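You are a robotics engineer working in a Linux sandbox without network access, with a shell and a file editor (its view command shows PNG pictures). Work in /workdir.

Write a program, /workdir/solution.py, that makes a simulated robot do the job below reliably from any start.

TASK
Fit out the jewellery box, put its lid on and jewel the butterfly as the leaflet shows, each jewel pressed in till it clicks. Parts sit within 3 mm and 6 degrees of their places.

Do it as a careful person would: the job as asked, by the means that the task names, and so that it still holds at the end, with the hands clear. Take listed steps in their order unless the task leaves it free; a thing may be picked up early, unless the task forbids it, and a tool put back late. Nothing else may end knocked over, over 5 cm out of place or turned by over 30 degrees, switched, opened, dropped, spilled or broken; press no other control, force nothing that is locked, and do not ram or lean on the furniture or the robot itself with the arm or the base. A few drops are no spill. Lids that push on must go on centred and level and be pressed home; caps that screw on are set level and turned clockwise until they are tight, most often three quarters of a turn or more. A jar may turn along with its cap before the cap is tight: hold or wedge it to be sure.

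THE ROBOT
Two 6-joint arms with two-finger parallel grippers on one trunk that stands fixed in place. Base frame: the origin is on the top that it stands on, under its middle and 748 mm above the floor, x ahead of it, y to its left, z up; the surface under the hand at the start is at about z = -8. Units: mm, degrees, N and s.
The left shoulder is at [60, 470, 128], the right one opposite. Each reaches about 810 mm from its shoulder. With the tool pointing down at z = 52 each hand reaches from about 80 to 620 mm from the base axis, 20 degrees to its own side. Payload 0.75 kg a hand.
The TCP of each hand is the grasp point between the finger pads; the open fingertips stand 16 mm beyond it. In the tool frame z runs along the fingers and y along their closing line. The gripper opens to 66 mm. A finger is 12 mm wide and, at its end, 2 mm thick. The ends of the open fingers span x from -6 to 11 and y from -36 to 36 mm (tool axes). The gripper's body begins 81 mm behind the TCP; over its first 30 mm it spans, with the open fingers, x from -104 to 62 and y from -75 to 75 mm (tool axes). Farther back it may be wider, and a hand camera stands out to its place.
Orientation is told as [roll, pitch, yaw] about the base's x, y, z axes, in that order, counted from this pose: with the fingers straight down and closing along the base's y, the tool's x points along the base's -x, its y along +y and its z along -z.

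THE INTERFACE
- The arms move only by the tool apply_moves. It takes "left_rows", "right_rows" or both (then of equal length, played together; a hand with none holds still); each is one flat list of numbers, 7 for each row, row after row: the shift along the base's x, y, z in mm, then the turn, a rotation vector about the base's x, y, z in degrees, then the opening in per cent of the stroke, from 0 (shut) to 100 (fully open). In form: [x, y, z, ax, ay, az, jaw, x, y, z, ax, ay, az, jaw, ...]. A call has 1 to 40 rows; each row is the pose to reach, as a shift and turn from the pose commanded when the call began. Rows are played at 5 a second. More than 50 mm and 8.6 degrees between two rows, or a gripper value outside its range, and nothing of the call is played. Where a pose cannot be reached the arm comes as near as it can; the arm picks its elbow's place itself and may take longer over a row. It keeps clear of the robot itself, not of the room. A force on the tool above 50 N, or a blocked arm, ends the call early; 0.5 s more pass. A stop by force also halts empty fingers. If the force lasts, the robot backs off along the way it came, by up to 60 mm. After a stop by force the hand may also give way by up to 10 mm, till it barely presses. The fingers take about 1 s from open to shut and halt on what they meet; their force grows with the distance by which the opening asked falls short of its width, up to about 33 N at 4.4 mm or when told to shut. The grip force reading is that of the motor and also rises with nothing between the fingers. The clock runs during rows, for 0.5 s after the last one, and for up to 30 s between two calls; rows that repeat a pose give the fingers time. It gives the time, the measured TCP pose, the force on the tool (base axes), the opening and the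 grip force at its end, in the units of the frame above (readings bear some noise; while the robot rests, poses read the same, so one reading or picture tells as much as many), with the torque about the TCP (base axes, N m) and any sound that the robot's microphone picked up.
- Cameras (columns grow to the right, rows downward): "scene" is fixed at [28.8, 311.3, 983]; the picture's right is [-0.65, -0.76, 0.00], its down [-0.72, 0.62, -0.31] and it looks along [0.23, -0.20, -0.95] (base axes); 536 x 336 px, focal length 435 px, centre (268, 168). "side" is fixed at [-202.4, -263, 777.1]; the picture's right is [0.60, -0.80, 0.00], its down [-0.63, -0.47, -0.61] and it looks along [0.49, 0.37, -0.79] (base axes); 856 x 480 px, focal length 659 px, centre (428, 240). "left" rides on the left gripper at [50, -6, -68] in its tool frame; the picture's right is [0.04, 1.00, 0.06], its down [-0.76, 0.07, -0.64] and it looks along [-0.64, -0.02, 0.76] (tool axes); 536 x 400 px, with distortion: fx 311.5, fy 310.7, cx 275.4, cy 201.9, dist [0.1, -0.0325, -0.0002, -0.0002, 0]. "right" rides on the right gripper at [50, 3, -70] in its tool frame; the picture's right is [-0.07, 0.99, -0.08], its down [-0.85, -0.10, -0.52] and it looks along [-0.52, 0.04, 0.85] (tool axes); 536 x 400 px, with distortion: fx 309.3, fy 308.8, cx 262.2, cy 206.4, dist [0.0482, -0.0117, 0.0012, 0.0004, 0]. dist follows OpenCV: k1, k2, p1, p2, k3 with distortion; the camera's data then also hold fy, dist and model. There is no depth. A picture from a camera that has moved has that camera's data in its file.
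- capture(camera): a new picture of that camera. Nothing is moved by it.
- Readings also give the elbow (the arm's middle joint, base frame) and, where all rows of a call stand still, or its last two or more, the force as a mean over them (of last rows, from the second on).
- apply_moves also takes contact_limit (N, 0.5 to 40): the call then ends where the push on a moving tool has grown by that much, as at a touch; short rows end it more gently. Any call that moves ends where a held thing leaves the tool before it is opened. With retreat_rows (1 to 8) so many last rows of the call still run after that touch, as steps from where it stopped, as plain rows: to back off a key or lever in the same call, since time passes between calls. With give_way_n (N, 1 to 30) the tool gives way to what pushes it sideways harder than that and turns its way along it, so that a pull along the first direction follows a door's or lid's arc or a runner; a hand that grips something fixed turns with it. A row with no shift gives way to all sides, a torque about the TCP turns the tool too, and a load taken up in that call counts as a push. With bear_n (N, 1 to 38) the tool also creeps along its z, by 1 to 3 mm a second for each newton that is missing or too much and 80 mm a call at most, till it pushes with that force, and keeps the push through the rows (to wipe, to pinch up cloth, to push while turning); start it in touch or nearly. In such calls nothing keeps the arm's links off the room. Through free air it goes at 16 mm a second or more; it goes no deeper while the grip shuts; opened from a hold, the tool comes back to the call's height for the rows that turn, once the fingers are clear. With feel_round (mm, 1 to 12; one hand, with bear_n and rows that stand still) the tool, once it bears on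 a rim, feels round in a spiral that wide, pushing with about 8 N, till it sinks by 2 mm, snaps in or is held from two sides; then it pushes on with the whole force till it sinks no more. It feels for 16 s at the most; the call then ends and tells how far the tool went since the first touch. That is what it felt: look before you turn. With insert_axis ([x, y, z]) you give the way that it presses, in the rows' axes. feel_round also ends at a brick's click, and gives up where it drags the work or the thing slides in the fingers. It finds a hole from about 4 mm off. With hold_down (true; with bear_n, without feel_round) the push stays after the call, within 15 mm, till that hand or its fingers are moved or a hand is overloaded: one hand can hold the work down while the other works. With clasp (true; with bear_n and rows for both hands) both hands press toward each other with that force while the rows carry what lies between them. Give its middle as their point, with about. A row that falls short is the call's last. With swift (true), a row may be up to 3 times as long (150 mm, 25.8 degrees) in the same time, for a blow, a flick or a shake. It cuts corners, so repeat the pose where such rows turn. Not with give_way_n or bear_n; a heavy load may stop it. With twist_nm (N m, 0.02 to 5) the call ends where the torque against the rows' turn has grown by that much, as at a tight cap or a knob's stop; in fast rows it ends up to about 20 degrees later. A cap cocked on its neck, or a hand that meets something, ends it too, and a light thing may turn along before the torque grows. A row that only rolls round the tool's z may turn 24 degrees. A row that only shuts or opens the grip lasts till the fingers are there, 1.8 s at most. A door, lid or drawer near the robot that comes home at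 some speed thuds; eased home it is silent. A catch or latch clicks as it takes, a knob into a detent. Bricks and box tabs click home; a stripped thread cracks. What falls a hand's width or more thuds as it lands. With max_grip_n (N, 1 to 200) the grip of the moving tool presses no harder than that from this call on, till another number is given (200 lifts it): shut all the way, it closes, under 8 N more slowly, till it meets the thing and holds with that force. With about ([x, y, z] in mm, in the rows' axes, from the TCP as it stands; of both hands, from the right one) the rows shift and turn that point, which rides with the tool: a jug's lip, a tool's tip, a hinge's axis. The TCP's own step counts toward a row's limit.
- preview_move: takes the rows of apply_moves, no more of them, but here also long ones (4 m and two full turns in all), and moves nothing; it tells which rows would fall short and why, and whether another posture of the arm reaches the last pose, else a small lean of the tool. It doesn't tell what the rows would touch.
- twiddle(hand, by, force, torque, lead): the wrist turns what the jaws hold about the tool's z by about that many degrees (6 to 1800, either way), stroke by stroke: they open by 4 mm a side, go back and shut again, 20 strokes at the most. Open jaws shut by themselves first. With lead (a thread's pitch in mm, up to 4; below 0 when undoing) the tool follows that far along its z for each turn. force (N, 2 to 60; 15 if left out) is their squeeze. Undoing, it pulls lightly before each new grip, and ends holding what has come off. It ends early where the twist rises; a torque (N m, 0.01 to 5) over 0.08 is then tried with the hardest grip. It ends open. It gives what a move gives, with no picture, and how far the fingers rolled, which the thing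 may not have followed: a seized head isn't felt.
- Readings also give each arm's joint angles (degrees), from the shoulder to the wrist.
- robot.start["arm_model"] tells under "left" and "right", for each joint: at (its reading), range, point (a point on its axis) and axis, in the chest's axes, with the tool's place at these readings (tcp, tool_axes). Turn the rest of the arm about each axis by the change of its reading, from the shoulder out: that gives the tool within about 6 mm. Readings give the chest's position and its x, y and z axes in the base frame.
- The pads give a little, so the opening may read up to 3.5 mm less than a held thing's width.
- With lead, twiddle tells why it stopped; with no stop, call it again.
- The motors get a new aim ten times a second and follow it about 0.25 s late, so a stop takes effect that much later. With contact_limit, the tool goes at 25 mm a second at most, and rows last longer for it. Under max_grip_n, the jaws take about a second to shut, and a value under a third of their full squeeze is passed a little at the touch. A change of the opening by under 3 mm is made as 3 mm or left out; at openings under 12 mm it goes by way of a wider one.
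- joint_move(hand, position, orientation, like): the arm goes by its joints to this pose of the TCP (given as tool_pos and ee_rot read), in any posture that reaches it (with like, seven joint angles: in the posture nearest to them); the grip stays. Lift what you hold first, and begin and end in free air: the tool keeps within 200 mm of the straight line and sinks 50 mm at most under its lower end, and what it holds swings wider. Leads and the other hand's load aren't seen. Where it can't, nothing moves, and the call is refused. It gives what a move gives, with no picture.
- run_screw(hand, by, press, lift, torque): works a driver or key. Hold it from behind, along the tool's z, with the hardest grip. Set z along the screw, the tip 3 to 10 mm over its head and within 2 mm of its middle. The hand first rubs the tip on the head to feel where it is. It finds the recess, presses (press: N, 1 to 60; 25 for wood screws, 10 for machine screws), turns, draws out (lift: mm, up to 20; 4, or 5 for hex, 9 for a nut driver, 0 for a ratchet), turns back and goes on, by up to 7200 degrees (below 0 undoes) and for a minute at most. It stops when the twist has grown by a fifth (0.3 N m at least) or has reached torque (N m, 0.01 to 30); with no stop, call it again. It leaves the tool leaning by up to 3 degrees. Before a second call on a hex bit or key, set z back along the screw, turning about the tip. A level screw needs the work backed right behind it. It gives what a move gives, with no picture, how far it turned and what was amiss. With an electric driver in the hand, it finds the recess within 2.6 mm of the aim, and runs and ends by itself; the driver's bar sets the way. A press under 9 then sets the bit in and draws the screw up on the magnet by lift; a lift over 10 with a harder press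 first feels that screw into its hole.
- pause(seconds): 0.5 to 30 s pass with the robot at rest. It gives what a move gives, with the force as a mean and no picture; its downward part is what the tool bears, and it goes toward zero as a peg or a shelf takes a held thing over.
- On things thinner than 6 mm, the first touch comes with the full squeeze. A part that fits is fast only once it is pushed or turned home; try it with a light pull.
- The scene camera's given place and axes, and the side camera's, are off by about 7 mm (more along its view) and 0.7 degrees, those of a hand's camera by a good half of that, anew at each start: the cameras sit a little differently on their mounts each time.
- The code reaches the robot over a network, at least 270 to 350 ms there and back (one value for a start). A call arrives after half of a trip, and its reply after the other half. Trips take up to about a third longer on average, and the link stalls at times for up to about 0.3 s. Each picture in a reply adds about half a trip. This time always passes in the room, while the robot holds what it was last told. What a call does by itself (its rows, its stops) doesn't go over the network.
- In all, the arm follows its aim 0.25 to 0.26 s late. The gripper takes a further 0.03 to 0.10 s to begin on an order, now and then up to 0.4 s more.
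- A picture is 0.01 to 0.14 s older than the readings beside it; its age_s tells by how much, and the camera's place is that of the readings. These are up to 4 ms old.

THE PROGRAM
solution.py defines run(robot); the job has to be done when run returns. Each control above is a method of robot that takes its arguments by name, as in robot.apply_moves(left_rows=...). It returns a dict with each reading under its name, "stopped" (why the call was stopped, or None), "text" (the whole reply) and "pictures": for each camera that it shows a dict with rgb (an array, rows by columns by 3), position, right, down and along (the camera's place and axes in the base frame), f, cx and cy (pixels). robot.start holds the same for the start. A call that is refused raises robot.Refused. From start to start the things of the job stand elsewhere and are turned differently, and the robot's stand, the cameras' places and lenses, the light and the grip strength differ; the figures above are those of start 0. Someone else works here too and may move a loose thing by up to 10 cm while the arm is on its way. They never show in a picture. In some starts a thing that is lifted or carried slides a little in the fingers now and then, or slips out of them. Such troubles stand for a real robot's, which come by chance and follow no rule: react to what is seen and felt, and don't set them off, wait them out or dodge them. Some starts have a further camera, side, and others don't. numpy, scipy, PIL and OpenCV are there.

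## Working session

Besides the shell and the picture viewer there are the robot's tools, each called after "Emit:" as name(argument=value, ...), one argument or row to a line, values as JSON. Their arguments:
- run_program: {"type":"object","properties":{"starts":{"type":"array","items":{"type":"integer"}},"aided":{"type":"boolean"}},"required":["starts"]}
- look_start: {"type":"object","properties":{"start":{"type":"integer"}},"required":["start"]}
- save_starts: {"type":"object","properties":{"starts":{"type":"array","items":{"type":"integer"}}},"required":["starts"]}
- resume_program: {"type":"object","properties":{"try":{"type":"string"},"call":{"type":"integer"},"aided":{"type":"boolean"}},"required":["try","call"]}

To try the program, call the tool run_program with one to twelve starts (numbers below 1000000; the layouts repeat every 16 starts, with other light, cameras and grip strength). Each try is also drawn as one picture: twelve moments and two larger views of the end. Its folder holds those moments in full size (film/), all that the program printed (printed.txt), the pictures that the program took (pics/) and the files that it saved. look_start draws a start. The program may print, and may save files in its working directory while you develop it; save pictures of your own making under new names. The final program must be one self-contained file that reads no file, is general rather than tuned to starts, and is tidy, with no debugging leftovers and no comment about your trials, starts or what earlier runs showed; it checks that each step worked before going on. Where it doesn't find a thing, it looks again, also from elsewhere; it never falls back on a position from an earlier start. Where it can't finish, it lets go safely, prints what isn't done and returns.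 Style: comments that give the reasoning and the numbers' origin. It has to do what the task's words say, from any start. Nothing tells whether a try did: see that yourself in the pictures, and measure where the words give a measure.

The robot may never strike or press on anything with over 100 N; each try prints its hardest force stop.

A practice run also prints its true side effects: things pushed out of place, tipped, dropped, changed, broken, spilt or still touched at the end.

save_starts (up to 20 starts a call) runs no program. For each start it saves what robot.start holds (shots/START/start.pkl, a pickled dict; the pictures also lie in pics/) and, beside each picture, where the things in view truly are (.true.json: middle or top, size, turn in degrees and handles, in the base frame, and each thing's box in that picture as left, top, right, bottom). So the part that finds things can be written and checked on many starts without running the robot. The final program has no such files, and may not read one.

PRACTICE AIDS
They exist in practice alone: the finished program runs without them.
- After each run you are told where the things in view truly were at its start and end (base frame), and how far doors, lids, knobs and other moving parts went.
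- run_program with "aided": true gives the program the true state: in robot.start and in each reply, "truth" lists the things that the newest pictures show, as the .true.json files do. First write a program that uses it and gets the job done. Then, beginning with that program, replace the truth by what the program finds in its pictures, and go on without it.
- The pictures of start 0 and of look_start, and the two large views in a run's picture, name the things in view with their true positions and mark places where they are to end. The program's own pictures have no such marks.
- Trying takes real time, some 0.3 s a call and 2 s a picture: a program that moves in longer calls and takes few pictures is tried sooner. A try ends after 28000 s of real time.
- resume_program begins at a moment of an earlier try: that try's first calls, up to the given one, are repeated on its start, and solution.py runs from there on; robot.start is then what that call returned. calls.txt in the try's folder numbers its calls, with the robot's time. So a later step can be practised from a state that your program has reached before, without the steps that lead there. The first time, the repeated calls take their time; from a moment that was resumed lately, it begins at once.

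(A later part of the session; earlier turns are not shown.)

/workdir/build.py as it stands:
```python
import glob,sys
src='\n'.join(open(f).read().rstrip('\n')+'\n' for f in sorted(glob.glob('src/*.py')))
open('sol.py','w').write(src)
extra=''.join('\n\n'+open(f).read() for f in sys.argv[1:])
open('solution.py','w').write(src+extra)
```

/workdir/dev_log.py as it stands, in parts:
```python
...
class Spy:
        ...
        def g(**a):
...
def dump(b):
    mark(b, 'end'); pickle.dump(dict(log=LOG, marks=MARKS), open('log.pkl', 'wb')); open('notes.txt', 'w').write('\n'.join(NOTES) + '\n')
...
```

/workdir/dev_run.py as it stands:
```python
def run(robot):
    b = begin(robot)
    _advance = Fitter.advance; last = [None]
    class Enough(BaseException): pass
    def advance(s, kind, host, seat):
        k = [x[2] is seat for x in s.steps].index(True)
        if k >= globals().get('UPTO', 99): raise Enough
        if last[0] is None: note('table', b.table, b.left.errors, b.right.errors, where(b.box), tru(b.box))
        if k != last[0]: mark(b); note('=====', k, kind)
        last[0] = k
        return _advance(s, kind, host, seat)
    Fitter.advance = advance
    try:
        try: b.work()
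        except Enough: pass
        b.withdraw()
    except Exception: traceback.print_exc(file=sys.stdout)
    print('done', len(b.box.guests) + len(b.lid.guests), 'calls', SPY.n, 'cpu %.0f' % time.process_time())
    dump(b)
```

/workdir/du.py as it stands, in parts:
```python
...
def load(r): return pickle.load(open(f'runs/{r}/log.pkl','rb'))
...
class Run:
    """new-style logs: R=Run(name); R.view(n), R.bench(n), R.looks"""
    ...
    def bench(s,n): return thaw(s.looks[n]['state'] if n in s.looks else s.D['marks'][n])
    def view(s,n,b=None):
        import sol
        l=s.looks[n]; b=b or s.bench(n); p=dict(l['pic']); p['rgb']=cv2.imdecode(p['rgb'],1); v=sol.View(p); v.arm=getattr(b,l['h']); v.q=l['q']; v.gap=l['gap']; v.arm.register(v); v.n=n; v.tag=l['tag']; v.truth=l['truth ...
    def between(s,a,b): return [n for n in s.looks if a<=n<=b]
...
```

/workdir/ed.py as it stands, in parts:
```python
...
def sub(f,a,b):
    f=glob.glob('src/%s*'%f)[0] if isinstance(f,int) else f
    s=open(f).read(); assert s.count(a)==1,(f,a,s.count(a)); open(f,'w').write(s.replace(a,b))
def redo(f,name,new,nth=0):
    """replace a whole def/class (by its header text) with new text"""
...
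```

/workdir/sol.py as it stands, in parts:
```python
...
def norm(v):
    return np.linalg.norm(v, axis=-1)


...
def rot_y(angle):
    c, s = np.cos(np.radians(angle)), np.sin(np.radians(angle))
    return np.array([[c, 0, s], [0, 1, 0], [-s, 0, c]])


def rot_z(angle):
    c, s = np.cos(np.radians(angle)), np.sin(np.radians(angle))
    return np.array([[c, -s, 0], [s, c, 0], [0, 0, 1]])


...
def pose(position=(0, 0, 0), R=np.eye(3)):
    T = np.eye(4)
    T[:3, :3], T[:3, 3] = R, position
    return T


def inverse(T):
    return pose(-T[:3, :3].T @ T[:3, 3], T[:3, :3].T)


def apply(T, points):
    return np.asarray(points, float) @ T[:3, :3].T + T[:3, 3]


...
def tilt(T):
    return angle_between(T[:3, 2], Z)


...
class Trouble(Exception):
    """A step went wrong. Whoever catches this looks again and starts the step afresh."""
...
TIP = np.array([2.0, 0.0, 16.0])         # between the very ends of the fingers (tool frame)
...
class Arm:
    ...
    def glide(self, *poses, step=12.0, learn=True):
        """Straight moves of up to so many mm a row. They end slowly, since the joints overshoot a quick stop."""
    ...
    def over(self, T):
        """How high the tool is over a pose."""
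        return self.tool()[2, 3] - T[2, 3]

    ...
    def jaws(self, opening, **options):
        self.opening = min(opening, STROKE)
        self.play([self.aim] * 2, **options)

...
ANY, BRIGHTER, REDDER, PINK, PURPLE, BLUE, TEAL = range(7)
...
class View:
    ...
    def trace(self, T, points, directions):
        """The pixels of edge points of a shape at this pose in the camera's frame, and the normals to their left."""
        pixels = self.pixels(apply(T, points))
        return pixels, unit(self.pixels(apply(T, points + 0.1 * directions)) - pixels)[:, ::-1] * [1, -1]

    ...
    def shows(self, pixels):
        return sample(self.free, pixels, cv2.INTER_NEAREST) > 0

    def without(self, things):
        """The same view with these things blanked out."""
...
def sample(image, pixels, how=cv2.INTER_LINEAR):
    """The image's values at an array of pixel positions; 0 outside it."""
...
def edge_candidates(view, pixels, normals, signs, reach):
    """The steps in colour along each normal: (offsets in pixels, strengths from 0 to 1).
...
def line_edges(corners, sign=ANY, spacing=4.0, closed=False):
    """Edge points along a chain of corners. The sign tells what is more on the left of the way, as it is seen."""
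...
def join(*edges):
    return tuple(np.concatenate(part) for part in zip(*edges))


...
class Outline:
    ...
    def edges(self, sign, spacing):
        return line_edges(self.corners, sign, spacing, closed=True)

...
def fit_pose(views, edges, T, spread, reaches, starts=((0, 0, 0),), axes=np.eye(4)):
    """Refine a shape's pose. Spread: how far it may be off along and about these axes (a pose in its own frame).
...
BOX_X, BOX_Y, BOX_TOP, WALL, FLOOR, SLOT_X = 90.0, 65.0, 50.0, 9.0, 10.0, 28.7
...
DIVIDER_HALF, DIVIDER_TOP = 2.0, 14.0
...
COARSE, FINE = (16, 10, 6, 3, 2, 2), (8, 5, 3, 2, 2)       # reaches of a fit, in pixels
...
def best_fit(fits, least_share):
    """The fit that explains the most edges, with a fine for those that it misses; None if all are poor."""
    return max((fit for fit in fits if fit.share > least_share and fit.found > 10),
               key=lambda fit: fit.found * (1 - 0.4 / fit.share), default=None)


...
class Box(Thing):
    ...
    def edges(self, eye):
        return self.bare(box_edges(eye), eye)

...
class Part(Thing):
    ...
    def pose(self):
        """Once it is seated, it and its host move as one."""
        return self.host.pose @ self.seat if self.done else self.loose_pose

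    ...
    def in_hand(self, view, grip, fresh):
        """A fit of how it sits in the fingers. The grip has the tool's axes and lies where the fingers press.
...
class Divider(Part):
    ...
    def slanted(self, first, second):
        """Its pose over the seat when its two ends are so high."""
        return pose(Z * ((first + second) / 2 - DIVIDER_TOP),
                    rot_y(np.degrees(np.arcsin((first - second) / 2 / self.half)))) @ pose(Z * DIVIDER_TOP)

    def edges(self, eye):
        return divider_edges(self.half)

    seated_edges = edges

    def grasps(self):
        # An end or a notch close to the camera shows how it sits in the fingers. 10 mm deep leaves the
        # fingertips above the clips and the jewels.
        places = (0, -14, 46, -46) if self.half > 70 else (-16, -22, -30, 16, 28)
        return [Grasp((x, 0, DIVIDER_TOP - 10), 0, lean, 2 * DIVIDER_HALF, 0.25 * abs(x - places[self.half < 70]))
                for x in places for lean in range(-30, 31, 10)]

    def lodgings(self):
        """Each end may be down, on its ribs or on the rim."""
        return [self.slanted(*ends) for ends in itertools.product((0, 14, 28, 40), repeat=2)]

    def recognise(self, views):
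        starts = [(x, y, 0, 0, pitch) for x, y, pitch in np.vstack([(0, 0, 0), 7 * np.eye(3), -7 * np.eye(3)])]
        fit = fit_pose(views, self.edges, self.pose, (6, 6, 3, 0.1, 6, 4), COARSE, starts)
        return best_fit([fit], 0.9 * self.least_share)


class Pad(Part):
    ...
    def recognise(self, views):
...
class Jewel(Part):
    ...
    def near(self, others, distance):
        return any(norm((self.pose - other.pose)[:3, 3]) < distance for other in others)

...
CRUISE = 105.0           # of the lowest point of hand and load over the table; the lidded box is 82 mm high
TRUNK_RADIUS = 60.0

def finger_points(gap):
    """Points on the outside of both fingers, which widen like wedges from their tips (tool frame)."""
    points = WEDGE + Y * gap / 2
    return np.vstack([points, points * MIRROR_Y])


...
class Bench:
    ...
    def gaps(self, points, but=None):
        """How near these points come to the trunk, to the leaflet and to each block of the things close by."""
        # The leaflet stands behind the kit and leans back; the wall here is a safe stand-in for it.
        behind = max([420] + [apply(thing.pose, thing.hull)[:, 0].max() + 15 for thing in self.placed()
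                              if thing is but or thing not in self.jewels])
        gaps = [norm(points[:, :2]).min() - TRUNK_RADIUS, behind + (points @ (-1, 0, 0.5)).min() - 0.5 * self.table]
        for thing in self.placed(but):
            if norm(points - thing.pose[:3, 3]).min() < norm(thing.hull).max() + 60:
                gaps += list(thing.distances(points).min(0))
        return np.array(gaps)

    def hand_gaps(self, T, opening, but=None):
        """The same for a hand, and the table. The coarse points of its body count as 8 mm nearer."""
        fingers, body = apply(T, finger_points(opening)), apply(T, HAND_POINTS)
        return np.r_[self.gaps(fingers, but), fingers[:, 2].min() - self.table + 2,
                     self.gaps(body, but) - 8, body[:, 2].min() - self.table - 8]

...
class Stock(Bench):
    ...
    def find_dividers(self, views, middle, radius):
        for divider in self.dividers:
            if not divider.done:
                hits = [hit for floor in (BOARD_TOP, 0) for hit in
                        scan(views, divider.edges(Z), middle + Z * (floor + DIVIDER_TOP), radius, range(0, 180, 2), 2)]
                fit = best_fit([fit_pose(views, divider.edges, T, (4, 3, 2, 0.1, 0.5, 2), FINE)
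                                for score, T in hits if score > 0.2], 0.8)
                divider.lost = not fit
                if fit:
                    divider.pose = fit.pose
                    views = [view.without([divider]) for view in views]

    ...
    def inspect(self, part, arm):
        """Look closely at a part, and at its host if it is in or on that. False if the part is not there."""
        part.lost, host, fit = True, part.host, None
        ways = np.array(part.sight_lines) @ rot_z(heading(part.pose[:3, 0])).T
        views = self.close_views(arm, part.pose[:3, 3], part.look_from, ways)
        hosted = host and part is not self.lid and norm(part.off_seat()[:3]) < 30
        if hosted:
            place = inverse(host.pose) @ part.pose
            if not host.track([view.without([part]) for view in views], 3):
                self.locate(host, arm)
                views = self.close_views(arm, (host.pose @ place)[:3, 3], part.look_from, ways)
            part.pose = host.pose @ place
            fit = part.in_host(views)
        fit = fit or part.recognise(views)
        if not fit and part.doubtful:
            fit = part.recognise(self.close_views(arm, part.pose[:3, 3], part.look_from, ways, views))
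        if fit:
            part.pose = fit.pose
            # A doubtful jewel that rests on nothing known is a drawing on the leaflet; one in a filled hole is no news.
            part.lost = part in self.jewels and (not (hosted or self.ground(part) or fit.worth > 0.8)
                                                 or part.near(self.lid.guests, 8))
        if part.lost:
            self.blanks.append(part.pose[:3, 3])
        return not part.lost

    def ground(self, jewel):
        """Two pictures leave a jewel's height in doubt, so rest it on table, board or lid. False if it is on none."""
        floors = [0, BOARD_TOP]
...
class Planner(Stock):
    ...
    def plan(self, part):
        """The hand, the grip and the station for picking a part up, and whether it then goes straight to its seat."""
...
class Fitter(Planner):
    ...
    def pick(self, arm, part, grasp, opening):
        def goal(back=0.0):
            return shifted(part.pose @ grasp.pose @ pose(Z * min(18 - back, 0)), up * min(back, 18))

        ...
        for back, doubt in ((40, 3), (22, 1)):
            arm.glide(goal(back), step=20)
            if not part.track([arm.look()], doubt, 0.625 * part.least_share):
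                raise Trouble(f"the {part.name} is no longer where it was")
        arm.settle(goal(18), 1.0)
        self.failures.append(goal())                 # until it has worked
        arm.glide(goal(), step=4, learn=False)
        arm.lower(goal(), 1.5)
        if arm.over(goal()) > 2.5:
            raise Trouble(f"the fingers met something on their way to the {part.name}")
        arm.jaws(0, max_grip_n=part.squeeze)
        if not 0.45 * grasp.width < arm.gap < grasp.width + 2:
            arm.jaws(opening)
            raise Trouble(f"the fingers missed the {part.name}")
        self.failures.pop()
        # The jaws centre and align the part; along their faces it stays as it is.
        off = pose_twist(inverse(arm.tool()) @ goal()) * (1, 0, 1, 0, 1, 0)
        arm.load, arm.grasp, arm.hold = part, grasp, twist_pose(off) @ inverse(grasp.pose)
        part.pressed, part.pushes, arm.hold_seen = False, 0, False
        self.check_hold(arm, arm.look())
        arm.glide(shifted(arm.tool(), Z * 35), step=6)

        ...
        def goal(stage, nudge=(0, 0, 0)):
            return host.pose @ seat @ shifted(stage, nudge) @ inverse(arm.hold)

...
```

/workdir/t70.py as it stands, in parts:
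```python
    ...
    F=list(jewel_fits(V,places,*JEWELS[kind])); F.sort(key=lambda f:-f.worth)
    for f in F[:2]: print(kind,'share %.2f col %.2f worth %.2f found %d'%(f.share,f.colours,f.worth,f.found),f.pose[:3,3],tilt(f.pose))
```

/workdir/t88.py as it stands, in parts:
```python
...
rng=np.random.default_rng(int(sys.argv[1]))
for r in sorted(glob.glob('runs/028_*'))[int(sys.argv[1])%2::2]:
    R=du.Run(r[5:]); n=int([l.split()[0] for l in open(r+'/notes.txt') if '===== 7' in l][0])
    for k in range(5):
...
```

View /workdir/v/a.png

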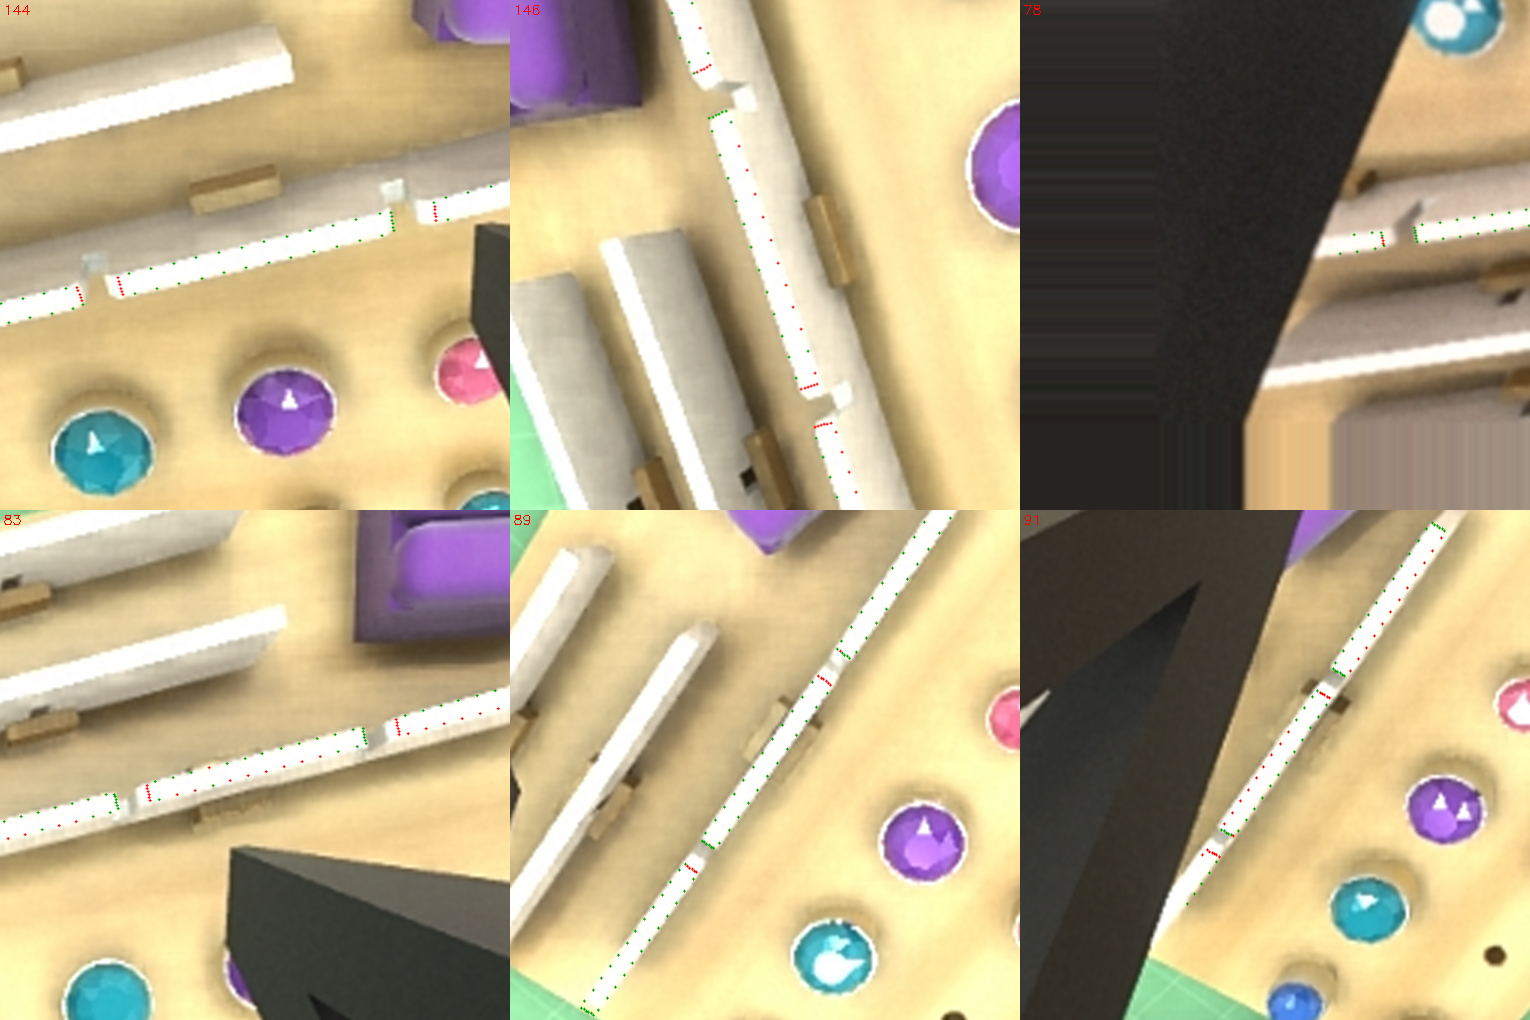

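```bash
cd /workdir && export OMP_NUM_THREADS=1 && cat > t91.py <<'E'
from du import *
from sol import *
import glob,sys
for r in sorted(glob.glob('runs/03[13]_*')+glob.glob('runs/028_*'))[int(sys.argv[1])::2]:
    R=Run(r[5:]); n0=int([l.split()[0] for l in open(r+'/notes.txt') if 'track long divider' in l][0])
    b=R.bench(n0); d=b.dividers[0]; O=[];B=[];S_=[]
    for n in R.between(77,n0-3)[-16:]:
        v=R.view(n,b)
        f=fit_pose([v],d.edges,d.pose,(2,2,1,.1,.5,1),FINE)
        P,D,S=d.edges(Z); px,nr=v.trace(inverse(v.pose)@f.pose,P,D); keep=v.shows(px-2*nr)&v.shows(px+2*nr)&(np.abs(D[:,0])>.5)
        if keep.sum()<40 or f.share<.4: continue
        o,s=edge_candidates(v,px,nr,S,2); keep&=s[:,0]>.1
        ins=sample(v.rgb/v.arm.gains,px+(o[:,:1]+1.5)*nr)
        O+=list(o[keep,0]); B+=list(ins[keep]); S_.append(f.share)
    O,B=np.array(O),np.array(B); bu=B.min(1)>245
    # lid
    OL=[];BL=[];SL=[]
    for n in R.between(10,40):
        v=R.view(n,b); f=fit_pose([v],b.lid.edges,b.lid.pose,(4,4,3,1,1,1),FINE)
        if f.share<.7 or f.found<150: continue
        P,D,S=b.lid.edges(apply(inverse(f.pose),v.pose[:3,3])); px,nr=v.trace(inverse(v.pose)@f.pose,P,D); keep=v.shows(px-2*nr)&v.shows(px+2*nr)&(np.abs(S)==1)
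        o,s=edge_candidates(v,px,nr,S,2); keep&=s[:,0]>.1
        OL+=list((o[:,0]*S)[keep]); BL+=list(sample(v.rgb/v.arm.gains,px+(o[:,:1]+1.5*S[:,None])*nr)[keep]); SL.append(f.share)
    print(r[5:],'share %.2f'%np.mean(S_),'inside',np.median(B,0).round(),'burnt %.2f'%bu.mean(),'off burnt %.2f other %.2f'%(O[bu].mean() if bu.sum()>20 else np.nan,O[~bu].mean()),'| lid %.2f burnt %.2f off %.2f'%(np.mean(SL),(np.array(BL).min(1)>245).mean(),np.mean(OL)) if SL else '',flush=True)
E
(python3 t91.py 0 > o0.txt 2>&1 &) ; python3 t91.py 1 > o1.txt 2>&1; sleep 5; cat o0.txt o1.txt | sort -k3 | cut -c1-170
```

```text
033_start208 share 0.84 inside [244. 255. 242.] burnt 0.01 off burnt nan other -0.53 | lid 1.00 burnt 0.01 off -0.15
028_start173 share 0.90 inside [222. 249. 242.] burnt 0.12 off burnt -0.36 other -0.32 | lid 1.00 burnt 0.01 off -0.12
028_start170 share 0.90 inside [252. 250. 247.] burnt 0.49 off burnt -0.32 other -0.31 | lid 1.00 burnt 0.32 off -0.01
031_start192 share 0.91 inside [227. 230. 214.] burnt 0.00 off burnt nan other -0.37 | lid 1.00 burnt 0.00 off -0.23
028_start167 share 0.91 inside [241. 254. 242.] burnt 0.32 off burnt -0.44 other -0.31 | lid 1.00 burnt 0.40 off -0.02
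031_start202 share 0.91 inside [244. 241. 230.] burnt 0.03 off burnt -0.30 other -0.29 | lid 1.00 burnt 0.00 off -0.15
033_start218 share 0.91 inside [249. 254. 261.] burnt 0.70 off burnt -0.41 other -0.31 | lid 1.00 burnt 0.00 off -0.09
028_start160 share 0.92 inside [232. 235. 226.] burnt 0.00 off burnt nan other -0.29 | lid 1.00 burnt 0.00 off -0.03
031_start207 share 0.92 inside [232. 254. 239.] burnt 0.22 off burnt -0.28 other -0.30 | lid 1.00 burnt 0.24 off -0.00
033_start209 share 0.94 inside [191. 215. 211.] burnt 0.00 off burnt nan other -0.29 | lid 1.00 burnt 0.00 off -0.00
033_start210 share 0.94 inside [214. 235. 236.] burnt 0.00 off burnt nan other -0.29 | lid 1.00 burnt 0.00 off -0.04
033_start211 share 0.94 inside [229. 250. 242.] burnt 0.17 off burnt -0.62 other -0.29 | lid 1.00 burnt 0.02 off -0.17
028_start162 share 0.94 inside [247. 252. 244.] burnt 0.28 off burnt -0.33 other -0.24 | lid 1.00 burnt 0.00 off 0.07
031_start193 share 0.94 inside [255. 249. 251.] burnt 0.58 off burnt -0.36 other -0.27 | lid 1.00 burnt 0.00 off -0.19
031_start198 share 0.95 inside [219. 232. 174.] burnt 0.00 off burnt nan other -0.22 | lid 1.00 burnt 0.00 off -0.11
031_start206 share 0.95 inside [225. 229. 209.] burnt 0.00 off burnt nan other -0.21 | lid 1.00 burnt 0.00 off -0.14
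033_start213 share 0.95 inside [234. 235. 262.] burnt 0.11 off burnt -0.20 other -0.23 | lid 1.00 burnt 0.00 off -0.14
031_start200 share 0.95 inside [244. 233. 253.] burnt 0.23 off burnt -0.32 other -0.23 | lid 1.00 burnt 0.33 off -0.07
031_start196 share 0.95 inside [245. 236. 208.] burnt 0.00 off burnt nan other -0.30 | lid 1.00 burnt 0.16 off -0.17
028_start171 share 0.96 inside [227. 217. 222.] burnt 0.00 off burnt nan other -0.23 | lid 1.00 burnt 0.00 off -0.06
028_start174 share 0.96 inside [253. 251. 207.] burnt 0.00 off burnt nan other -0.21 | lid 1.00 burnt 0.00 off 0.02
028_start161 share 0.97 inside [191. 209. 186.] burnt 0.00 off burnt nan other -0.25 | lid 1.00 burnt 0.00 off 0.03
033_start217 share 0.97 inside [206. 219. 196.] burnt 0.00 off burnt nan other -0.33 | lid 1.00 burnt 0.00 off -0.23
033_start212 share 0.97 inside [226. 246. 240.] burnt 0.13 off burnt -0.47 other -0.23 | lid 1.00 burnt 0.00 off -0.09
028_start169 share 0.97 inside [230. 230. 233.] burnt 0.14 off burnt -0.17 other -0.21 | lid 1.00 burnt 0.04 off 0.06
033_start215 share 0.97 inside [234. 254. 229.] burnt 0.00 off burnt nan other -0.22 | lid 1.00 burnt 0.00 off 0.00
028_start166 share 0.97 inside [240. 231. 215.] burnt 0.00 off burnt nan other -0.25 | lid 1.00 burnt 0.10 off -0.13
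033_start214 share 0.97 inside [242. 236. 190.] burnt 0.04 off burnt -0.32 other -0.24 | lid 0.99 burnt 0.14 off -0.24
033_start220 share 0.97 inside [243. 249. 226.] burnt 0.00 off burnt nan other -0.26 | lid 1.00 burnt 0.06 off 0.01
031_start178 share 0.97 inside [244. 219. 204.] burnt 0.00 off burnt nan other -0.30 | lid 1.00 burnt 0.00 off -0.11
033_start221 share 0.97 inside [261. 237. 227.] burnt 0.00 off burnt nan other -0.18 | lid 1.00 burnt 0.00 off -0.05
028_start168 share 0.98 inside [214. 217. 183.] burnt 0.00 off burnt nan other -0.18 | lid 1.00 burnt 0.00 off -0.06
031_start205 share 0.98 inside [226. 231. 216.] burnt 0.00 off burnt nan other -0.24 | lid 1.00 burnt 0.00 off 0.06
031_start194 share 0.98 inside [234. 238. 256.] burnt 0.15 off burnt -0.23 other -0.22 | lid 1.00 burnt 0.00 off -0.03
028_start164 share 0.98 inside [257. 249. 222.] burnt 0.01 off burnt nan other -0.22 | lid 1.00 burnt 0.07 off -0.06
031_start201 share 0.99 inside [209. 232. 213.] burnt 0.00 off burnt nan other -0.18 | lid 1.00 burnt 0.00 off -0.11
```

```bash
cd /workdir && export OMP_NUM_THREADS=1 && grep -n "divider_edges\|lru_cache\|cache" src/*.py && sed -n 80,96p src/40_shapes.py && cat ed.py && cat > t92.py <<'E'
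from du import *
from sol import *
import sol,glob,sys
def de(half,eye,k):
    spill=k*norm(eye)/310
    notches = np.add.outer((-SLOT_X, SLOT_X), (-3.8, 3.8)).ravel() if half > 70 else []
    edges = []
    for a, b in np.reshape([-half, *notches, half], (-1, 2)) + (-spill, spill):
        corners = np.array([(a, -1, 1), (b, -1, 1), (b, 1, 1), (a, 1, 1), (a, -1, 1)]) * (1, DIVIDER_HALF+spill, DIVIDER_TOP)
        edges += [line_edges(corners[k:k + 2], BRIGHTER, 0.7 if k % 2 else 4) for k in range(4)]
    return join(*edges)
rows=[]
for r in sorted(glob.glob('runs/03[13]_*'))[int(sys.argv[1])::2]:
    R=Run(r[5:]); N=[l.split() for l in open(r+'/notes.txt')]
    tr=[int(l[0]) for l in N if l[2:5]==['track','long','divider']]; n0=tr[0]
    hold=[int(l[0]) for l in N if l[2]=='check_hold'][:3]
    b0=R.bench(n0)
    for kind,ns in (('far',R.between(77,n0-3)[-16:]),('pick',tr[:2]),('hold',hold)):
      for n in ns:
        b=b0 if kind=='far' else R.bench(n); d=b.dividers[0]; v=R.view(n,b)
        for k in (0,.35):
            E=lambda eye:de(d.half,eye,k)
            f=fit_pose([v],E,d.pose,(2,2,1,.1,.5,1),FINE)
            P,D,S=E(apply(inverse(f.pose),v.pose[:3,3])); px,nr=v.trace(inverse(v.pose)@f.pose,P,D); keep=v.shows(px-2*nr)&v.shows(px+2*nr)
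            if keep.sum()<30: continue
            o,s=edge_candidates(v,px,nr,S,2); keep&=s[:,0]>.1; end=np.abs(D[:,1])>.5; x=np.abs(P[:,0])
            m=lambda q: o[keep&q,0].mean() if (keep&q).any() else np.nan
            rows.append((r[5:],kind,k,f.share,m(~end),m(end&(x<SLOT_X)),m(end&(x>SLOT_X)&(x<50)),m(end&(x>50))))
pickle.dump(rows,open('t92_%s.pkl'%sys.argv[1],'wb'))
E
(python3 t92.py 0 > o0.txt 2>&1 &) ; python3 t92.py 1 > o1.txt 2>&1; sleep 5; cat o0.txt o1.txt; python3 - <<'E'
import pickle,numpy as np
np.set_printoptions(precision=2,suppress=True)
r=sum([pickle.load(open(f't92_{i}.pkl','rb')) for i in (0,1)],[])
for kind in ('far','pick','hold'):
    for k in (0,.35):
        A=np.array([x[3:] for x in r if x[1]==kind and x[2]==k]); B=np.array([x[3:] for x in r if x[1]==kind and x[2]==k and '208' in x[0]])
        print(kind,k,np.nanmean(A,0),np.percentile(A[:,0],[2,10]),'208:',np.nanmean(B,0))
E
```

```text
src/40_shapes.py:96:def divider_edges(half):
src/45_things.py:207:        return divider_edges(self.half)
    return join(rectangle_edges(BOARD_X, BOARD_Y, BOARD_TOP),
                *[circle_edges(hole, HOLE_RADIUS, 12, -BRIGHTER) for hole in BOARD_HOLES])


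# The loose parts have their origins in their middles.
DIVIDER_HALF, DIVIDER_TOP = 2.0, 14.0
PAD_HALVES = np.array([22.5, 25.0, 15.5])
PAD_BLOCK = grid((-22.5, 22.5), (-24.5, 24.5), (-15.5, 4.5))
BALL = np.vstack([ring(np.cos(a), 16, np.sin(a)) for a in np.radians([0, 22, 45, 68, 90])])
PAD_ROLLS = [np.vstack([BALL * 5.8 + corner for corner in grid((-16.5, 16.5), (y - 2.6, y + 2.6), (8.5,))])
             for y in (-16.7, 0, 16.7)]
# A jewel's origin is in the middle of its metal bezel; the peg is under that and the coloured crown on top.
BEZEL, PEG_RADIUS, PEG_END = 4.5, 3.0, 10.5
SMALL, LARGE = 9.0, 12.0


def divider_edges(half):
import glob
def sub(f,a,b):
    f=glob.glob('src/%s*'%f)[0] if isinstance(f,int) else f
    s=open(f).read(); assert s.count(a)==1,(f,a,s.count(a)); open(f,'w').write(s.replace(a,b))
def redo(f,name,new,nth=0):
    """replace a whole def/class (by its header text) with new text"""
    f=glob.glob('src/%s*'%f)[0] if isinstance(f,int) else f
    L=open(f).read().split('\n'); i=[k for k,l in enumerate(L) if l.strip().startswith(('def %s('%name,'class %s('%name,'class %s:'%name))][nth]
    ind=len(L[i])-len(L[i].lstrip()); j=i+1
    while j<len(L) and (not L[j].strip() or len(L[j])-len(L[j].lstrip())>ind): j+=1
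    if new:
        while not L[j-1].strip(): j-=1
    open(f,'w').write('\n'.join(L[:i]+(new.strip('\n').split('\n') if new else [])+L[j:]))
far 0 [ 0.95 -0.28 -0.62 -0.27  0.12] [0.82 0.88] 208: [ 0.84 -0.51 -0.1  -0.77 -0.1 ]
far 0.35 [ 0.95  0.07 -0.36 -0.11  0.17] [0.86 0.89] 208: [ 0.87 -0.12 -0.04 -0.41  0.02]
pick 0 [ 0.96 -0.32 -0.25  0.3   0.32] [0.7  0.91] 208: [ 0.68 -0.89 -0.67 -0.11  0.25]
pick 0.35 [ 0.92  0.06 -0.08  0.62  0.34] [0.86 0.87] 208: [ 0.85 -0.53 -0.38  0.42  0.39]
hold 0 [ 0.84 -0.25 -0.1  -0.05  0.13] [0.53 0.67] 208: [ 0.63 -0.61 -0.25 -0.     nan]
hold 0.35 [0.86 0.09 0.15 0.09 0.21] [0.56 0.74] 208: [ 0.7  -0.22 -1.08  0.06   nan]<stdin>:7: RuntimeWarning: Mean of empty slice
```

```bash
cd /workdir && export OMP_NUM_THREADS=1 && python3 - <<'E'
from ed import *
redo(40,'divider_edges','''
def divider_edges(half, eye):
    """The light top face of a divider; that of the long one is parted by its notches."""
    notches = np.add.outer((-SLOT_X, SLOT_X), (-3.8, 3.8)).ravel() if half > 70 else []
    scale = (1, DIVIDER_HALF + norm(eye) / 800, DIVIDER_TOP)         # its glare spills over by about 0.4 pixels
    edges = []
    for a, b in np.reshape([-half, *notches, half], (-1, 2)):
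        corners = np.array([(a, -1, 1), (b, -1, 1), (b, 1, 1), (a, 1, 1), (a, -1, 1)]) * scale
        # Only the short ends tell where it is along its length, so their points lie closer.
        edges += [line_edges(corners[k:k + 2], BRIGHTER, 0.7 if k % 2 else 4) for k in range(4)]
    return join(*edges)
''')
sub(45,'return divider_edges(self.half)','return divider_edges(self.half, eye)')
E
python3 build.py dev_log.py dev_run.py; cat > t93.py <<'E'
from du import *
from sol import *
import sol,glob,sys
bf=sol.best_fit; seen=[]
def spy(fits,least):
    f=bf(fits,0.3); seen.append('%.2f(%.2f)'%(f.share,max([g.share for g in fits if norm((g.pose-f.pose)[:2,3])>8 and all(norm((g.pose-t)[:2,3])>4 for t in TRUE)]+[0])) if f else 'none'); return f
sol.best_fit=spy
for r in sorted(glob.glob('runs/03[13]_*'))[int(sys.argv[1])::2]:
    R=Run(r[5:]); N=[l.split() for l in open(r+'/notes.txt')]
    n0=[int(l[0]) for l in N if l[2:5]==['track','long','divider']][0]; ts=[int(l[0]) for l in N if l[2]=='take_stock'][0]
    b=R.bench(n0); TRUE=[d.pose for d in b.dividers]; seen.clear()
    views=[R.view(n) for n in R.between(60,ts) if 'survey' in R.looks[n]['tag']]
    b.find_dividers([v.without([b.box]) for v in views],np.array([290,b.box.pose[1,3]-250,b.table]),280)
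    seen.append('|')
    for l in N:
        if l[2]=='inspect' and ("divi']" in l or "div']" in l) and 'off' not in l:
            n=int(l[0]); b=R.bench(n); d=[d for d in b.dividers if d.lost][0]; d.recognise([R.view(k) for k in R.between(0,n)[-2:]])
    print(r[5:],*seen,flush=True)
E
(python3 t93.py 0 > o0.txt 2>&1 &) ; python3 t93.py 1 > o1.txt 2>&1; sleep 8; cat o0.txt o1.txt
```

```text
031_start178 0.90(0.60) 1.00(0.59) 1.00(0.86) | 0.88(0.00) 1.00(0.00) 0.99(0.00)
031_start193 0.94(0.64) 1.00(0.56) 1.00(0.56) | 0.88(0.00) 1.00(0.00) 1.00(0.00)
031_start196 0.97(0.63) 1.00(0.82) 1.00(0.83) | 0.96(0.00) 1.00(0.00) 1.00(0.00)
031_start200 0.91(0.71) 0.99(0.85) 1.00(0.83) | 0.93(0.00) 1.00(0.00) 1.00(0.00)
031_start202 0.91(0.69) 1.00(0.81) 1.00(0.82) | 0.86(0.00) 1.00(0.00) 1.00(0.00)
031_start206 0.95(0.66) 1.00(0.85) 0.99(0.80) | 0.93(0.00) 1.00(0.00) 1.00(0.00)
033_start208 0.86(0.64) 0.98(0.82) 0.99(0.75) | 0.80(0.00) 0.80(0.00) 1.00(0.00) 0.95(0.00) 1.00(0.00)
033_start210 0.94(0.74) 1.00(0.83) 0.99(0.82) | 0.92(0.00) 1.00(0.00) 0.98(0.00)
033_start212 0.97(0.68) 1.00(0.84) 1.00(0.80) | 0.97(0.00) 1.00(0.00) 1.00(0.00)
033_start214 0.96(0.62) 1.00(0.82) 1.00(0.81) | 0.94(0.00) 1.00(0.00) 0.99(0.00)
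033_start217 0.97(0.70) 1.00(0.86) 1.00(0.78) | 0.94(0.00) 1.00(0.00) 0.99(0.00)
033_start220 0.96(0.66) 1.00(0.83) 1.00(0.76) | 0.98(0.00) 1.00(0.00) 1.00(0.00)
031_start192 0.89(0.63) 1.00(0.87) 1.00(0.83) | 0.85(0.00) 1.00(0.00) 1.00(0.00)
031_start194 0.95(0.65) 1.00(0.80) 1.00(0.80) | 0.92(0.00) 1.00(0.00) 1.00(0.00)
031_start198 0.97(0.66) 1.00(0.82) 1.00(0.82) | 0.92(0.00) 1.00(0.00) 1.00(0.00)
031_start201 0.98(0.70) 1.00(0.82) 1.00(0.79) | 0.95(0.00) 1.00(0.00) 0.99(0.00)
031_start205 0.99(0.67) 0.99(0.91) 1.00(0.82) | 0.93(0.00) 1.00(0.00) 1.00(0.00)
031_start207 0.90(0.70) 1.00(0.64) 1.00(0.83) | 0.89(0.00) 1.00(0.00) 1.00(0.00)
033_start209 0.94(0.62) 1.00(0.88) 1.00(0.88) | 0.91(0.00) 1.00(0.00) 0.99(0.00)
033_start211 0.95(0.60) 1.00(0.86) 1.00(0.89) | 0.89(0.00) 0.92(0.00) 1.00(0.00) 1.00(0.00)
033_start213 0.96(0.64) 1.00(0.60) 1.00(0.75) | 0.95(0.00) 1.00(0.00) 1.00(0.00)
033_start215 0.94(0.66) 1.00(0.98) 0.98(0.84) | 0.96(0.00) 1.00(0.00) 1.00(0.00)
033_start218 0.87(0.60) 1.00(0.92) 1.00(0.81) | 0.90(0.00) 1.00(0.00) 1.00(0.00)
033_start221 0.94(0.67) 1.00(0.90) 0.99(0.89) | 0.95(0.00) 1.00(0.00) 1.00(0.00)
```

```bash
cd /workdir && export OMP_NUM_THREADS=1 && python3 - <<'E'
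from ed import *
sub(60,'if score > 0.2], 0.8)','if score > 0.2], 0.75)')
sub(45,'''        return best_fit([fit], 0.9 * self.least_share)''','''        return best_fit([fit], 0.85 * self.least_share)''')
E
python3 build.py dev_log.py dev_run.py; cat > t94.py <<'E'
from du import *
from sol import *
import sol,glob,sys
rows=[]
for r in sorted(glob.glob('runs/03[13]_*')+glob.glob('runs/028*'))[int(sys.argv[1])::2]:
    R=Run(r[5:]); N=[l.split() for l in open(r+'/notes.txt')]
    for l in N:
        if l[2]=='check_hold' and ('divi' in l or 'div' in l):
            n=int(l[0]); b=R.bench(n); arm=b.working; d=arm.load; v=R.view(n,b); grip=inverse(arm.hold)@pose(TIP-4*Z); o=[]
            for mode in (0,1):
                if mode: d.held_edges=lambda g,gap:(lambda eye:(*d.edges(eye)[:2],d.edges(eye)[2]*0))
                f=d.in_hand(v,grip,not arm.hold_seen); o+=[f.share,tilt(f.pose),f.values[0],f.values[2]]
            rows.append((r[5:],n,int(l[-1][1:]),*o))
pickle.dump(rows,open('t92_%s.pkl'%sys.argv[1],'wb'))
E
(python3 t94.py 0 > o0.txt 2>&1 &) ; python3 t94.py 1 > o1.txt 2>&1; sleep 8; cat o0.txt o1.txt;  python3 - <<'E'
import pickle,numpy as np
np.set_printoptions(precision=2,suppress=True,linewidth=200)
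r=sum([pickle.load(open(f't92_{i}.pkl','rb')) for i in (0,1)],[])
A=np.array([x[2:] for x in r]); print(len(A))
for k in (1,5): print(np.percentile(A[:,k],[1,3,10,50]),(A[:,k]<.68).sum(),np.percentile(np.abs(A[:,k+1]-A[:,0]),[50,90,99]),np.percentile(np.abs(A[:,k+2:k+4]),[50,90,99],axis=0).T.ravel())
for x in r:
    if x[2]>5 or min(x[3],x[7])<.7: print(x[:2],np.array(x[2:]))
E
```

```text
340
[0.48 0.53 0.74 0.9 ] 27 [ 0.47  1.4  12.56] [0.1  0.33 1.43 0.28 0.9  4.29]
[0.62 0.75 0.88 0.98] 7 [ 0.49  1.3  15.58] [0.14 0.34 1.38 0.37 0.91 2.68]
('028_start160', 236) [ 6.    0.9   5.18 -0.01  1.02  0.94  5.25 -0.07  1.18]
('028_start166', 140) [ 4.    0.51  3.46 -0.11  0.12  0.88  2.88  0.02 -0.04]
('028_start166', 142) [ 4.    0.62  2.77  0.07 -0.22  0.91  2.72  0.08 -0.22]
('028_start173', 137) [ 4.    0.69  2.68  0.   -0.24  0.89  3.42 -0.09  0.55]
('028_start173', 139) [ 4.    0.68  2.67 -0.01 -0.08  0.88  3.3  -0.1   0.59]
('033_start208', 406) [ 2.    0.63  2.42  0.76 -0.73  0.94  2.03  0.79 -0.89]
('033_start208', 408) [ 2.    0.63  2.74  0.76 -0.72  0.88  2.32  0.8  -0.89]
('033_start208', 496) [ 2.    0.49  4.9   0.01 -1.12  0.81  1.15  0.22  5.95]
('033_start208', 498) [ 2.    0.38  3.15 -0.02  2.59  0.64  4.81  0.32  2.55]
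('033_start208', 511) [27.    0.48  4.89 -0.06  0.68  0.62  6.01  0.29  0.55]
('033_start208', 513) [27.    0.5   4.7  -0.07  0.28  0.64  5.85  0.26  0.57]
('033_start208', 516) [22.    0.48  1.31  0.22  0.95  0.61  1.37  0.28  1.05]
('033_start208', 547) [ 7.    0.71  3.86 -0.02 -0.19  0.89  5.05 -0.14  0.61]
('033_start208', 549) [ 7.    0.62  4.07 -0.06 -1.53  0.79  3.91  0.01 -0.03]
('028_start167', 226) [ 4.    0.42  6.37  0.04 -3.67  0.68  4.09 -0.06  1.32]
('028_start167', 228) [ 4.    0.5   4.27 -0.04  0.9   0.77  4.23 -0.05  0.99]
('028_start171', 139) [ 3.    0.41  3.51 -0.21  0.41  0.9   2.43 -0.01 -0.01]
('028_start171', 141) [ 3.    0.53  3.6  -0.21  0.43  0.93  2.59 -0.04  0.04]
('031_start192', 138) [ 4.    0.56  2.29 -0.07 -0.15  0.74  2.16 -0.09 -0.13]
('031_start192', 140) [ 4.    0.67  2.65 -0.03 -0.21  0.78  2.51 -0.03 -0.2 ]
('031_start192', 222) [ 5.    0.65  4.26  0.09 -0.17  0.79  4.3   0.06 -0.09]
('031_start192', 224) [ 5.    0.53  4.71 -0.   -0.59  0.74  4.32 -0.    0.08]
('031_start198', 140) [ 3.    0.61  3.56 -0.2   0.44  0.85  3.52 -0.2   0.47]
('033_start209', 139) [ 4.    0.55  3.79  0.07 -0.35  0.86  3.17 -0.05  0.75]
('033_start209', 141) [ 4.    0.66  2.74  0.04 -0.32  0.93  3.   -0.07  0.75]
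('033_start209', 150) [ 7.    0.74  3.3  -0.15 -0.54  0.95  3.16 -0.16 -0.58]
('033_start209', 152) [ 7.    0.66  3.54 -0.04  0.15  0.95  3.53 -0.04  0.15]
('033_start211', 151) [ 3.    0.69  2.04 -0.52 -4.68  0.83  0.31 -0.66 -2.24]
('033_start211', 167) [18.    0.66  5.52  0.26 -5.25  0.62  3.24  0.02  0.55]
('033_start211', 169) [18.    0.66  5.43  0.26 -5.23  0.59  2.01 -0.11  3.76]
('033_start211', 172) [15.    0.69  2.45  0.28 -5.27  0.6   0.07  0.11  0.44]
('033_start218', 218) [ 4.    0.62  4.82 -0.09 -0.1   0.78  4.65 -0.18  0.52]
('033_start218', 220) [ 4.    0.59  4.41 -0.1   0.24  0.73  4.54 -0.19  0.51]
```

```bash
cd /workdir && export OMP_NUM_THREADS=1 && cat > t95.py <<'E'
import du,sol,sys,numpy as np
from sol import *
R=du.Run('033_start214'); rng=np.random.default_rng(int(sys.argv[1]))
for r in (72,85,100):
    out=[]
    for k in range(14):
        b=R.bench(768); j=[j for j in b.jewels if j.kinds==['small blue jewel'] and not j.done and not j.lost and j.pose[0,3]<100][0]
        b.jewels=[o for o in b.jewels if o is j or o.pose[0,3]>200]
        t=rng.choice([93,93,44,180]); Rj=rot_z(rng.uniform(0,360))@rot_y(t); a=rng.uniform(-75,75)
        j.pose=pose((*(rot_z(a)@X*r)[:2],b.table-(j.hull@Rj[2]).min()),Rj)
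        try:
            arm,g,st,d=b.plan(j); T=st.pose@g.pose
            out.append('%d:%.0f(%.0f)'%(t,st.cost,apply(T,finger_points(st.opening))[:,2].min()-b.table))
        except Trouble as e: out.append('%d:NONE'%t)
    print(r,*out,flush=True)
E
(python3 t95.py 0 > o0.txt 2>&1 &); sleep 3; python3 - <<'E'
from ed import *
sub(40,'def divider_edges(half, eye):','def divider_edges(half, eye, sign=BRIGHTER):')
sub(40,'line_edges(corners[k:k + 2], BRIGHTER, 0.7','line_edges(corners[k:k + 2], sign, 0.7')
sub(45,'''    seated_edges = edges

''','''    seated_edges = edges

    def held_edges(self, grip, gap):
        """In the hand's shadow it may be no lighter than what is behind it."""
        return partial(divider_edges, self.half, sign=ANY)

''')
sub(50,'TRUNK_RADIUS = 60.0','TRUNK_RADIUS = 58.0      # of its foot, which is 50 mm high; the post on that is at least 20 mm slimmer all round')
sub(50,'''        gaps = [norm(points[:, :2]).min() - TRUNK_RADIUS, behind + (points @ (-1, 0, 0.5)).min() - 0.5 * self.table]
''','''        gaps = [(norm(points[:, :2]) + (points[:, 2] - 55).clip(0, 20)).min() - TRUNK_RADIUS,
                behind + (points @ (-1, 0, 0.5)).min() - 0.5 * self.table]
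''')
sub(50,'''        return np.r_[self.gaps(fingers, but), fingers[:, 2].min() - self.table + 2,
                     self.gaps(body, but) - 8, body[:, 2].min() - self.table - 8]''','''        low = fingers[:, 2].min() - self.table       # they may well skim the table, but cannot go into it
        return np.r_[self.gaps(fingers, but), min(low, 3 * low) + 2,
                     self.gaps(body, but) - 8, body[:, 2].min() - self.table - 8]''')
E
python3 build.py dev_log.py dev_run.py;  python3 t95.py 0 > o1.txt 2>&1; sleep 8; cat o0.txt o1.txt
```

```text
72 180:NONE 44:NONE 44:NONE 180:NONE 93:89(-0) 180:NONE 180:NONE 93:104(-2) 93:63(-3) 93:72(-2) 180:NONE 93:80(-2) 180:NONE 44:77(-2)
85 93:51(-2) 93:16(3) 44:42(-1) 44:52(-1) 93:52(-3) 180:17(3) 93:46(-1) 180:26(3) 44:23(0) 93:48(-2) 44:49(-1) 93:43(-1) 180:17(3) 44:21(3)
100 44:8(5) 44:8(5) 93:9(3) 93:11(3) 180:9(4) 180:11(3) 93:26(-0) 44:10(4) 180:26(3) 180:11(3) 180:11(3) 180:11(3) 93:24(-0) 93:10(3)
72 180:21(3) 44:25(2) 44:11(3) 180:12(3) 93:45(3) 180:16(3) 180:14(3) 93:52(0) 93:14(3) 93:39(1) 180:19(3) 93:45(1) 180:12(3) 44:56(1)
85 93:10(4) 93:7(3) 44:21(0) 44:10(3) 93:27(0) 180:11(3) 93:23(-0) 180:10(3) 44:10(3) 93:37(0) 44:22(4) 93:9(4) 180:11(3) 44:7(4)
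100 44:8(5) 44:8(5) 93:5(4) 93:5(4) 180:9(4) 180:11(3) 93:12(4) 44:10(4) 180:10(3) 180:10(3) 180:10(3) 180:11(3) 93:18(4) 93:5(4)
```

```bash
cd /workdir && export OMP_NUM_THREADS=1 && python3 - <<'E'
from ed import *
sub(80,'''        if arm.over(goal()) > 2.5:
            raise Trouble(f"the fingers met something on their way to the {part.name}")
        arm.jaws(0, max_grip_n=part.squeeze)
        if not 0.45 * grasp.width < arm.gap < grasp.width + 2:
            arm.jaws(opening)
            raise Trouble(f"the fingers missed the {part.name}")
''','''        there = arm.over(goal()) < 2.5
        if there:
            arm.jaws(0, max_grip_n=part.squeeze)
        if not (there and 0.45 * grasp.width < arm.gap < grasp.width + 2):
            arm.jaws(opening)
            arm.glide(goal(18), step=4)
            raise Trouble(f"the fingers {'missed' if there else 'met something on their way to'} the {part.name}")
''')
sub(60,'''            self.blanks.append(part.pose[:3, 3])
        return not part.lost''','''            self.blanks.append(part.pose[:3, 3])
        elif part in self.jewels:
            for other in self.jewels:        # a jewel that lies over may have shown as two spots
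                other.lost |= other is not part and not other.done and other.near([part], 24)
        return not part.lost''')
E
cat upto.py dev_run.py mkres.py; for r in runs/033_start*; do grep "inspect.*ring pad.* off" $r/notes.txt | tail -1 | sed 's/.*TRUE/ /' | tr '\n' ' '; grep "locate box" $r/notes.txt | tail -1 | sed 's/.*TRUE//'; done;  for r in runs/031_start*; do grep "inspect.*ring pad.* off" $r/notes.txt | tail -1 | sed 's/.*TRUE/ /' | tr '\n' ' '; grep "locate box" $r/notes.txt | tail -1 | sed 's/.*TRUE//'; done
```

```text
UPTO = 4
def run(robot):
    b = begin(robot)
    _advance = Fitter.advance; last = [None]
    class Enough(BaseException): pass
    def advance(s, kind, host, seat):
        k = [x[2] is seat for x in s.steps].index(True)
        if k >= globals().get('UPTO', 99): raise Enough
        if last[0] is None: note('table', b.table, b.left.errors, b.right.errors, where(b.box), tru(b.box))
        if k != last[0]: mark(b); note('=====', k, kind)
        last[0] = k
        return _advance(s, kind, host, seat)
    Fitter.advance = advance
    try:
        try: b.work()
        except Enough: pass
        b.withdraw()
    except Exception: traceback.print_exc(file=sys.stdout)
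    print('done', len(b.box.guests) + len(b.lid.guests), 'calls', SPY.n, 'cpu %.0f' % time.process_time())
    dump(b)
# mkres.py run call -> res.py holding the state at that mark or look
import sys,pickle,zlib,base64
D=pickle.load(open(f'runs/{sys.argv[1]}/log.pkl','rb')); n=int(sys.argv[2])
st=D['marks'].get(n) or [l for l in D['log'] if l['n']==n][0]['state']
open('res.py','w').write('RESUME = %d, %r\n'%(n,base64.b64encode(zlib.compress(st))))
  purple ri [324 205  17] y-143 t0 off [-1.1 -1.9  1.8  0.2 -0.   0.5]  walnut je [341 180  17] y-144 t0
  purple ri [317 203  23] y-2 t0 off [-1.4  0.6  0.5  0.  -0.1  4.2]  walnut je [314 175  23] y174 t0
  purple ri [215 235  24] y-179 t0 off [ 0.7  0.4  1.3  0.3 -0.  -3.7]  walnut je [218 207  23] y-175 t0
  purple ri [277  47  19] y26 t0 off [ 1.6  1.5  1.2 -0.  -0.  -0.1]  walnut je [290  23  19] y-154 t0
  purple ri [273 346  19] y-2 t0 off [-0.8  0.1  1.5  0.1 -0.   1. ]  walnut je [271 318  18] y177 t0
  purple ri [249   3  17] y-88 t0 off [ 0.9 -1.   2.2 -0.   0.   0.2]  walnut je [219   2  16] y92 t0
  purple ri [323 194  20] y-33 t0 off [ 0.9 -0.2  2.   0.1 -0.1 -4.9]  walnut je [310 168  20] y152 t0
  purple ri [324 223  20] y-89 t0 off [ 0.6  1.6  0.5 -0.1  0.1 -0.2]  walnut je [297 223  20] y91 t0
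  purple ri [348 172  18] y1 t0 off [ 0.7  0.3  1.   0.1 -0.  -0.4]  walnut je [348 143  18] y-179 t0
  purple ri [182 182  25] y-83 t0 off [-1.2 -1.5  1.5  0.1 -0.   1.5]  walnut je [213 184  24] y-85 t0
  purple ri [270  35  18] y172 t0 off [-0.4 -0.3  1.   0.1  0.   0.6]  walnut je [266   6  17] y172 t0
  purple ri [284 115  22] y-133 t0 off [-0.3  0.3  1.8 -0.1 -0.1  2.9]  walnut je [264 136  21] y44 t0
  purple ri [216 235  24] y8 t0 off [ 0.2  0.5  1.2  0.  -0.   3.1]  walnut je [218 207  23] y-175 t0
  purple ri [321 203  17] y-145 t0 off [-0.2  0.4  1.9 -0.1  0.  -2.3]  walnut je [338 180  17] y-143 t0
  purple ri [315 201  23] y-5 t0 off [-0.5  1.3  1.7  0.2 -0.1 -0.3]  walnut je [312 174  23] y175 t0
  purple ri [215 233  33] y12 t90 off [-0.4  0.9  9.  88.1  7.7  3. ]  walnut je [218 206  23] y-175 t0
  purple ri [273 345  19] y-4 t0 off [ 0.1 -1.3  2.   0.1  0.  -1.2]  walnut je [272 315  18] y177 t0
  purple ri [325 192  20] y-26 t0 off [-1.2  0.4  1.7  0.1 -0.   2.2]  walnut je [310 168  20] y152 t0
  purple ri [321 138  17] y-81 t0 off [-0.1  0.6  1.7  0.4 -0.1  4.5]  walnut je [293 136  16] y95 t0
  purple ri [348 171  18] y-178 t0 off [-0.2  2.4  1.4 -0.2 -0.  -0. ]  walnut je [348 144  18] y-178 t0
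  purple ri [186 175  25] y95 t0 off [ 0.9  1.   1.6  0.3 -0.  -1.1]  walnut je [213 180  24] y-84 t0
  purple ri [285 115  22] y-137 t0 off [ 0.9  0.5  1.2 -0.2 -0.  -0.2]  walnut je [265 136  21] y43 t0
  purple ri [245 235  22] y96 t0 off [ 1.2 -1.1  1.3 -0.1 -0.   0.5]  walnut je [275 238  22] y-85 t0
  purple ri [334 175  18] y-75 t0 off [ 1.1 -1.9  1.   0.  -0.  -0.2]  walnut je [305 166  18] y105 t0
```

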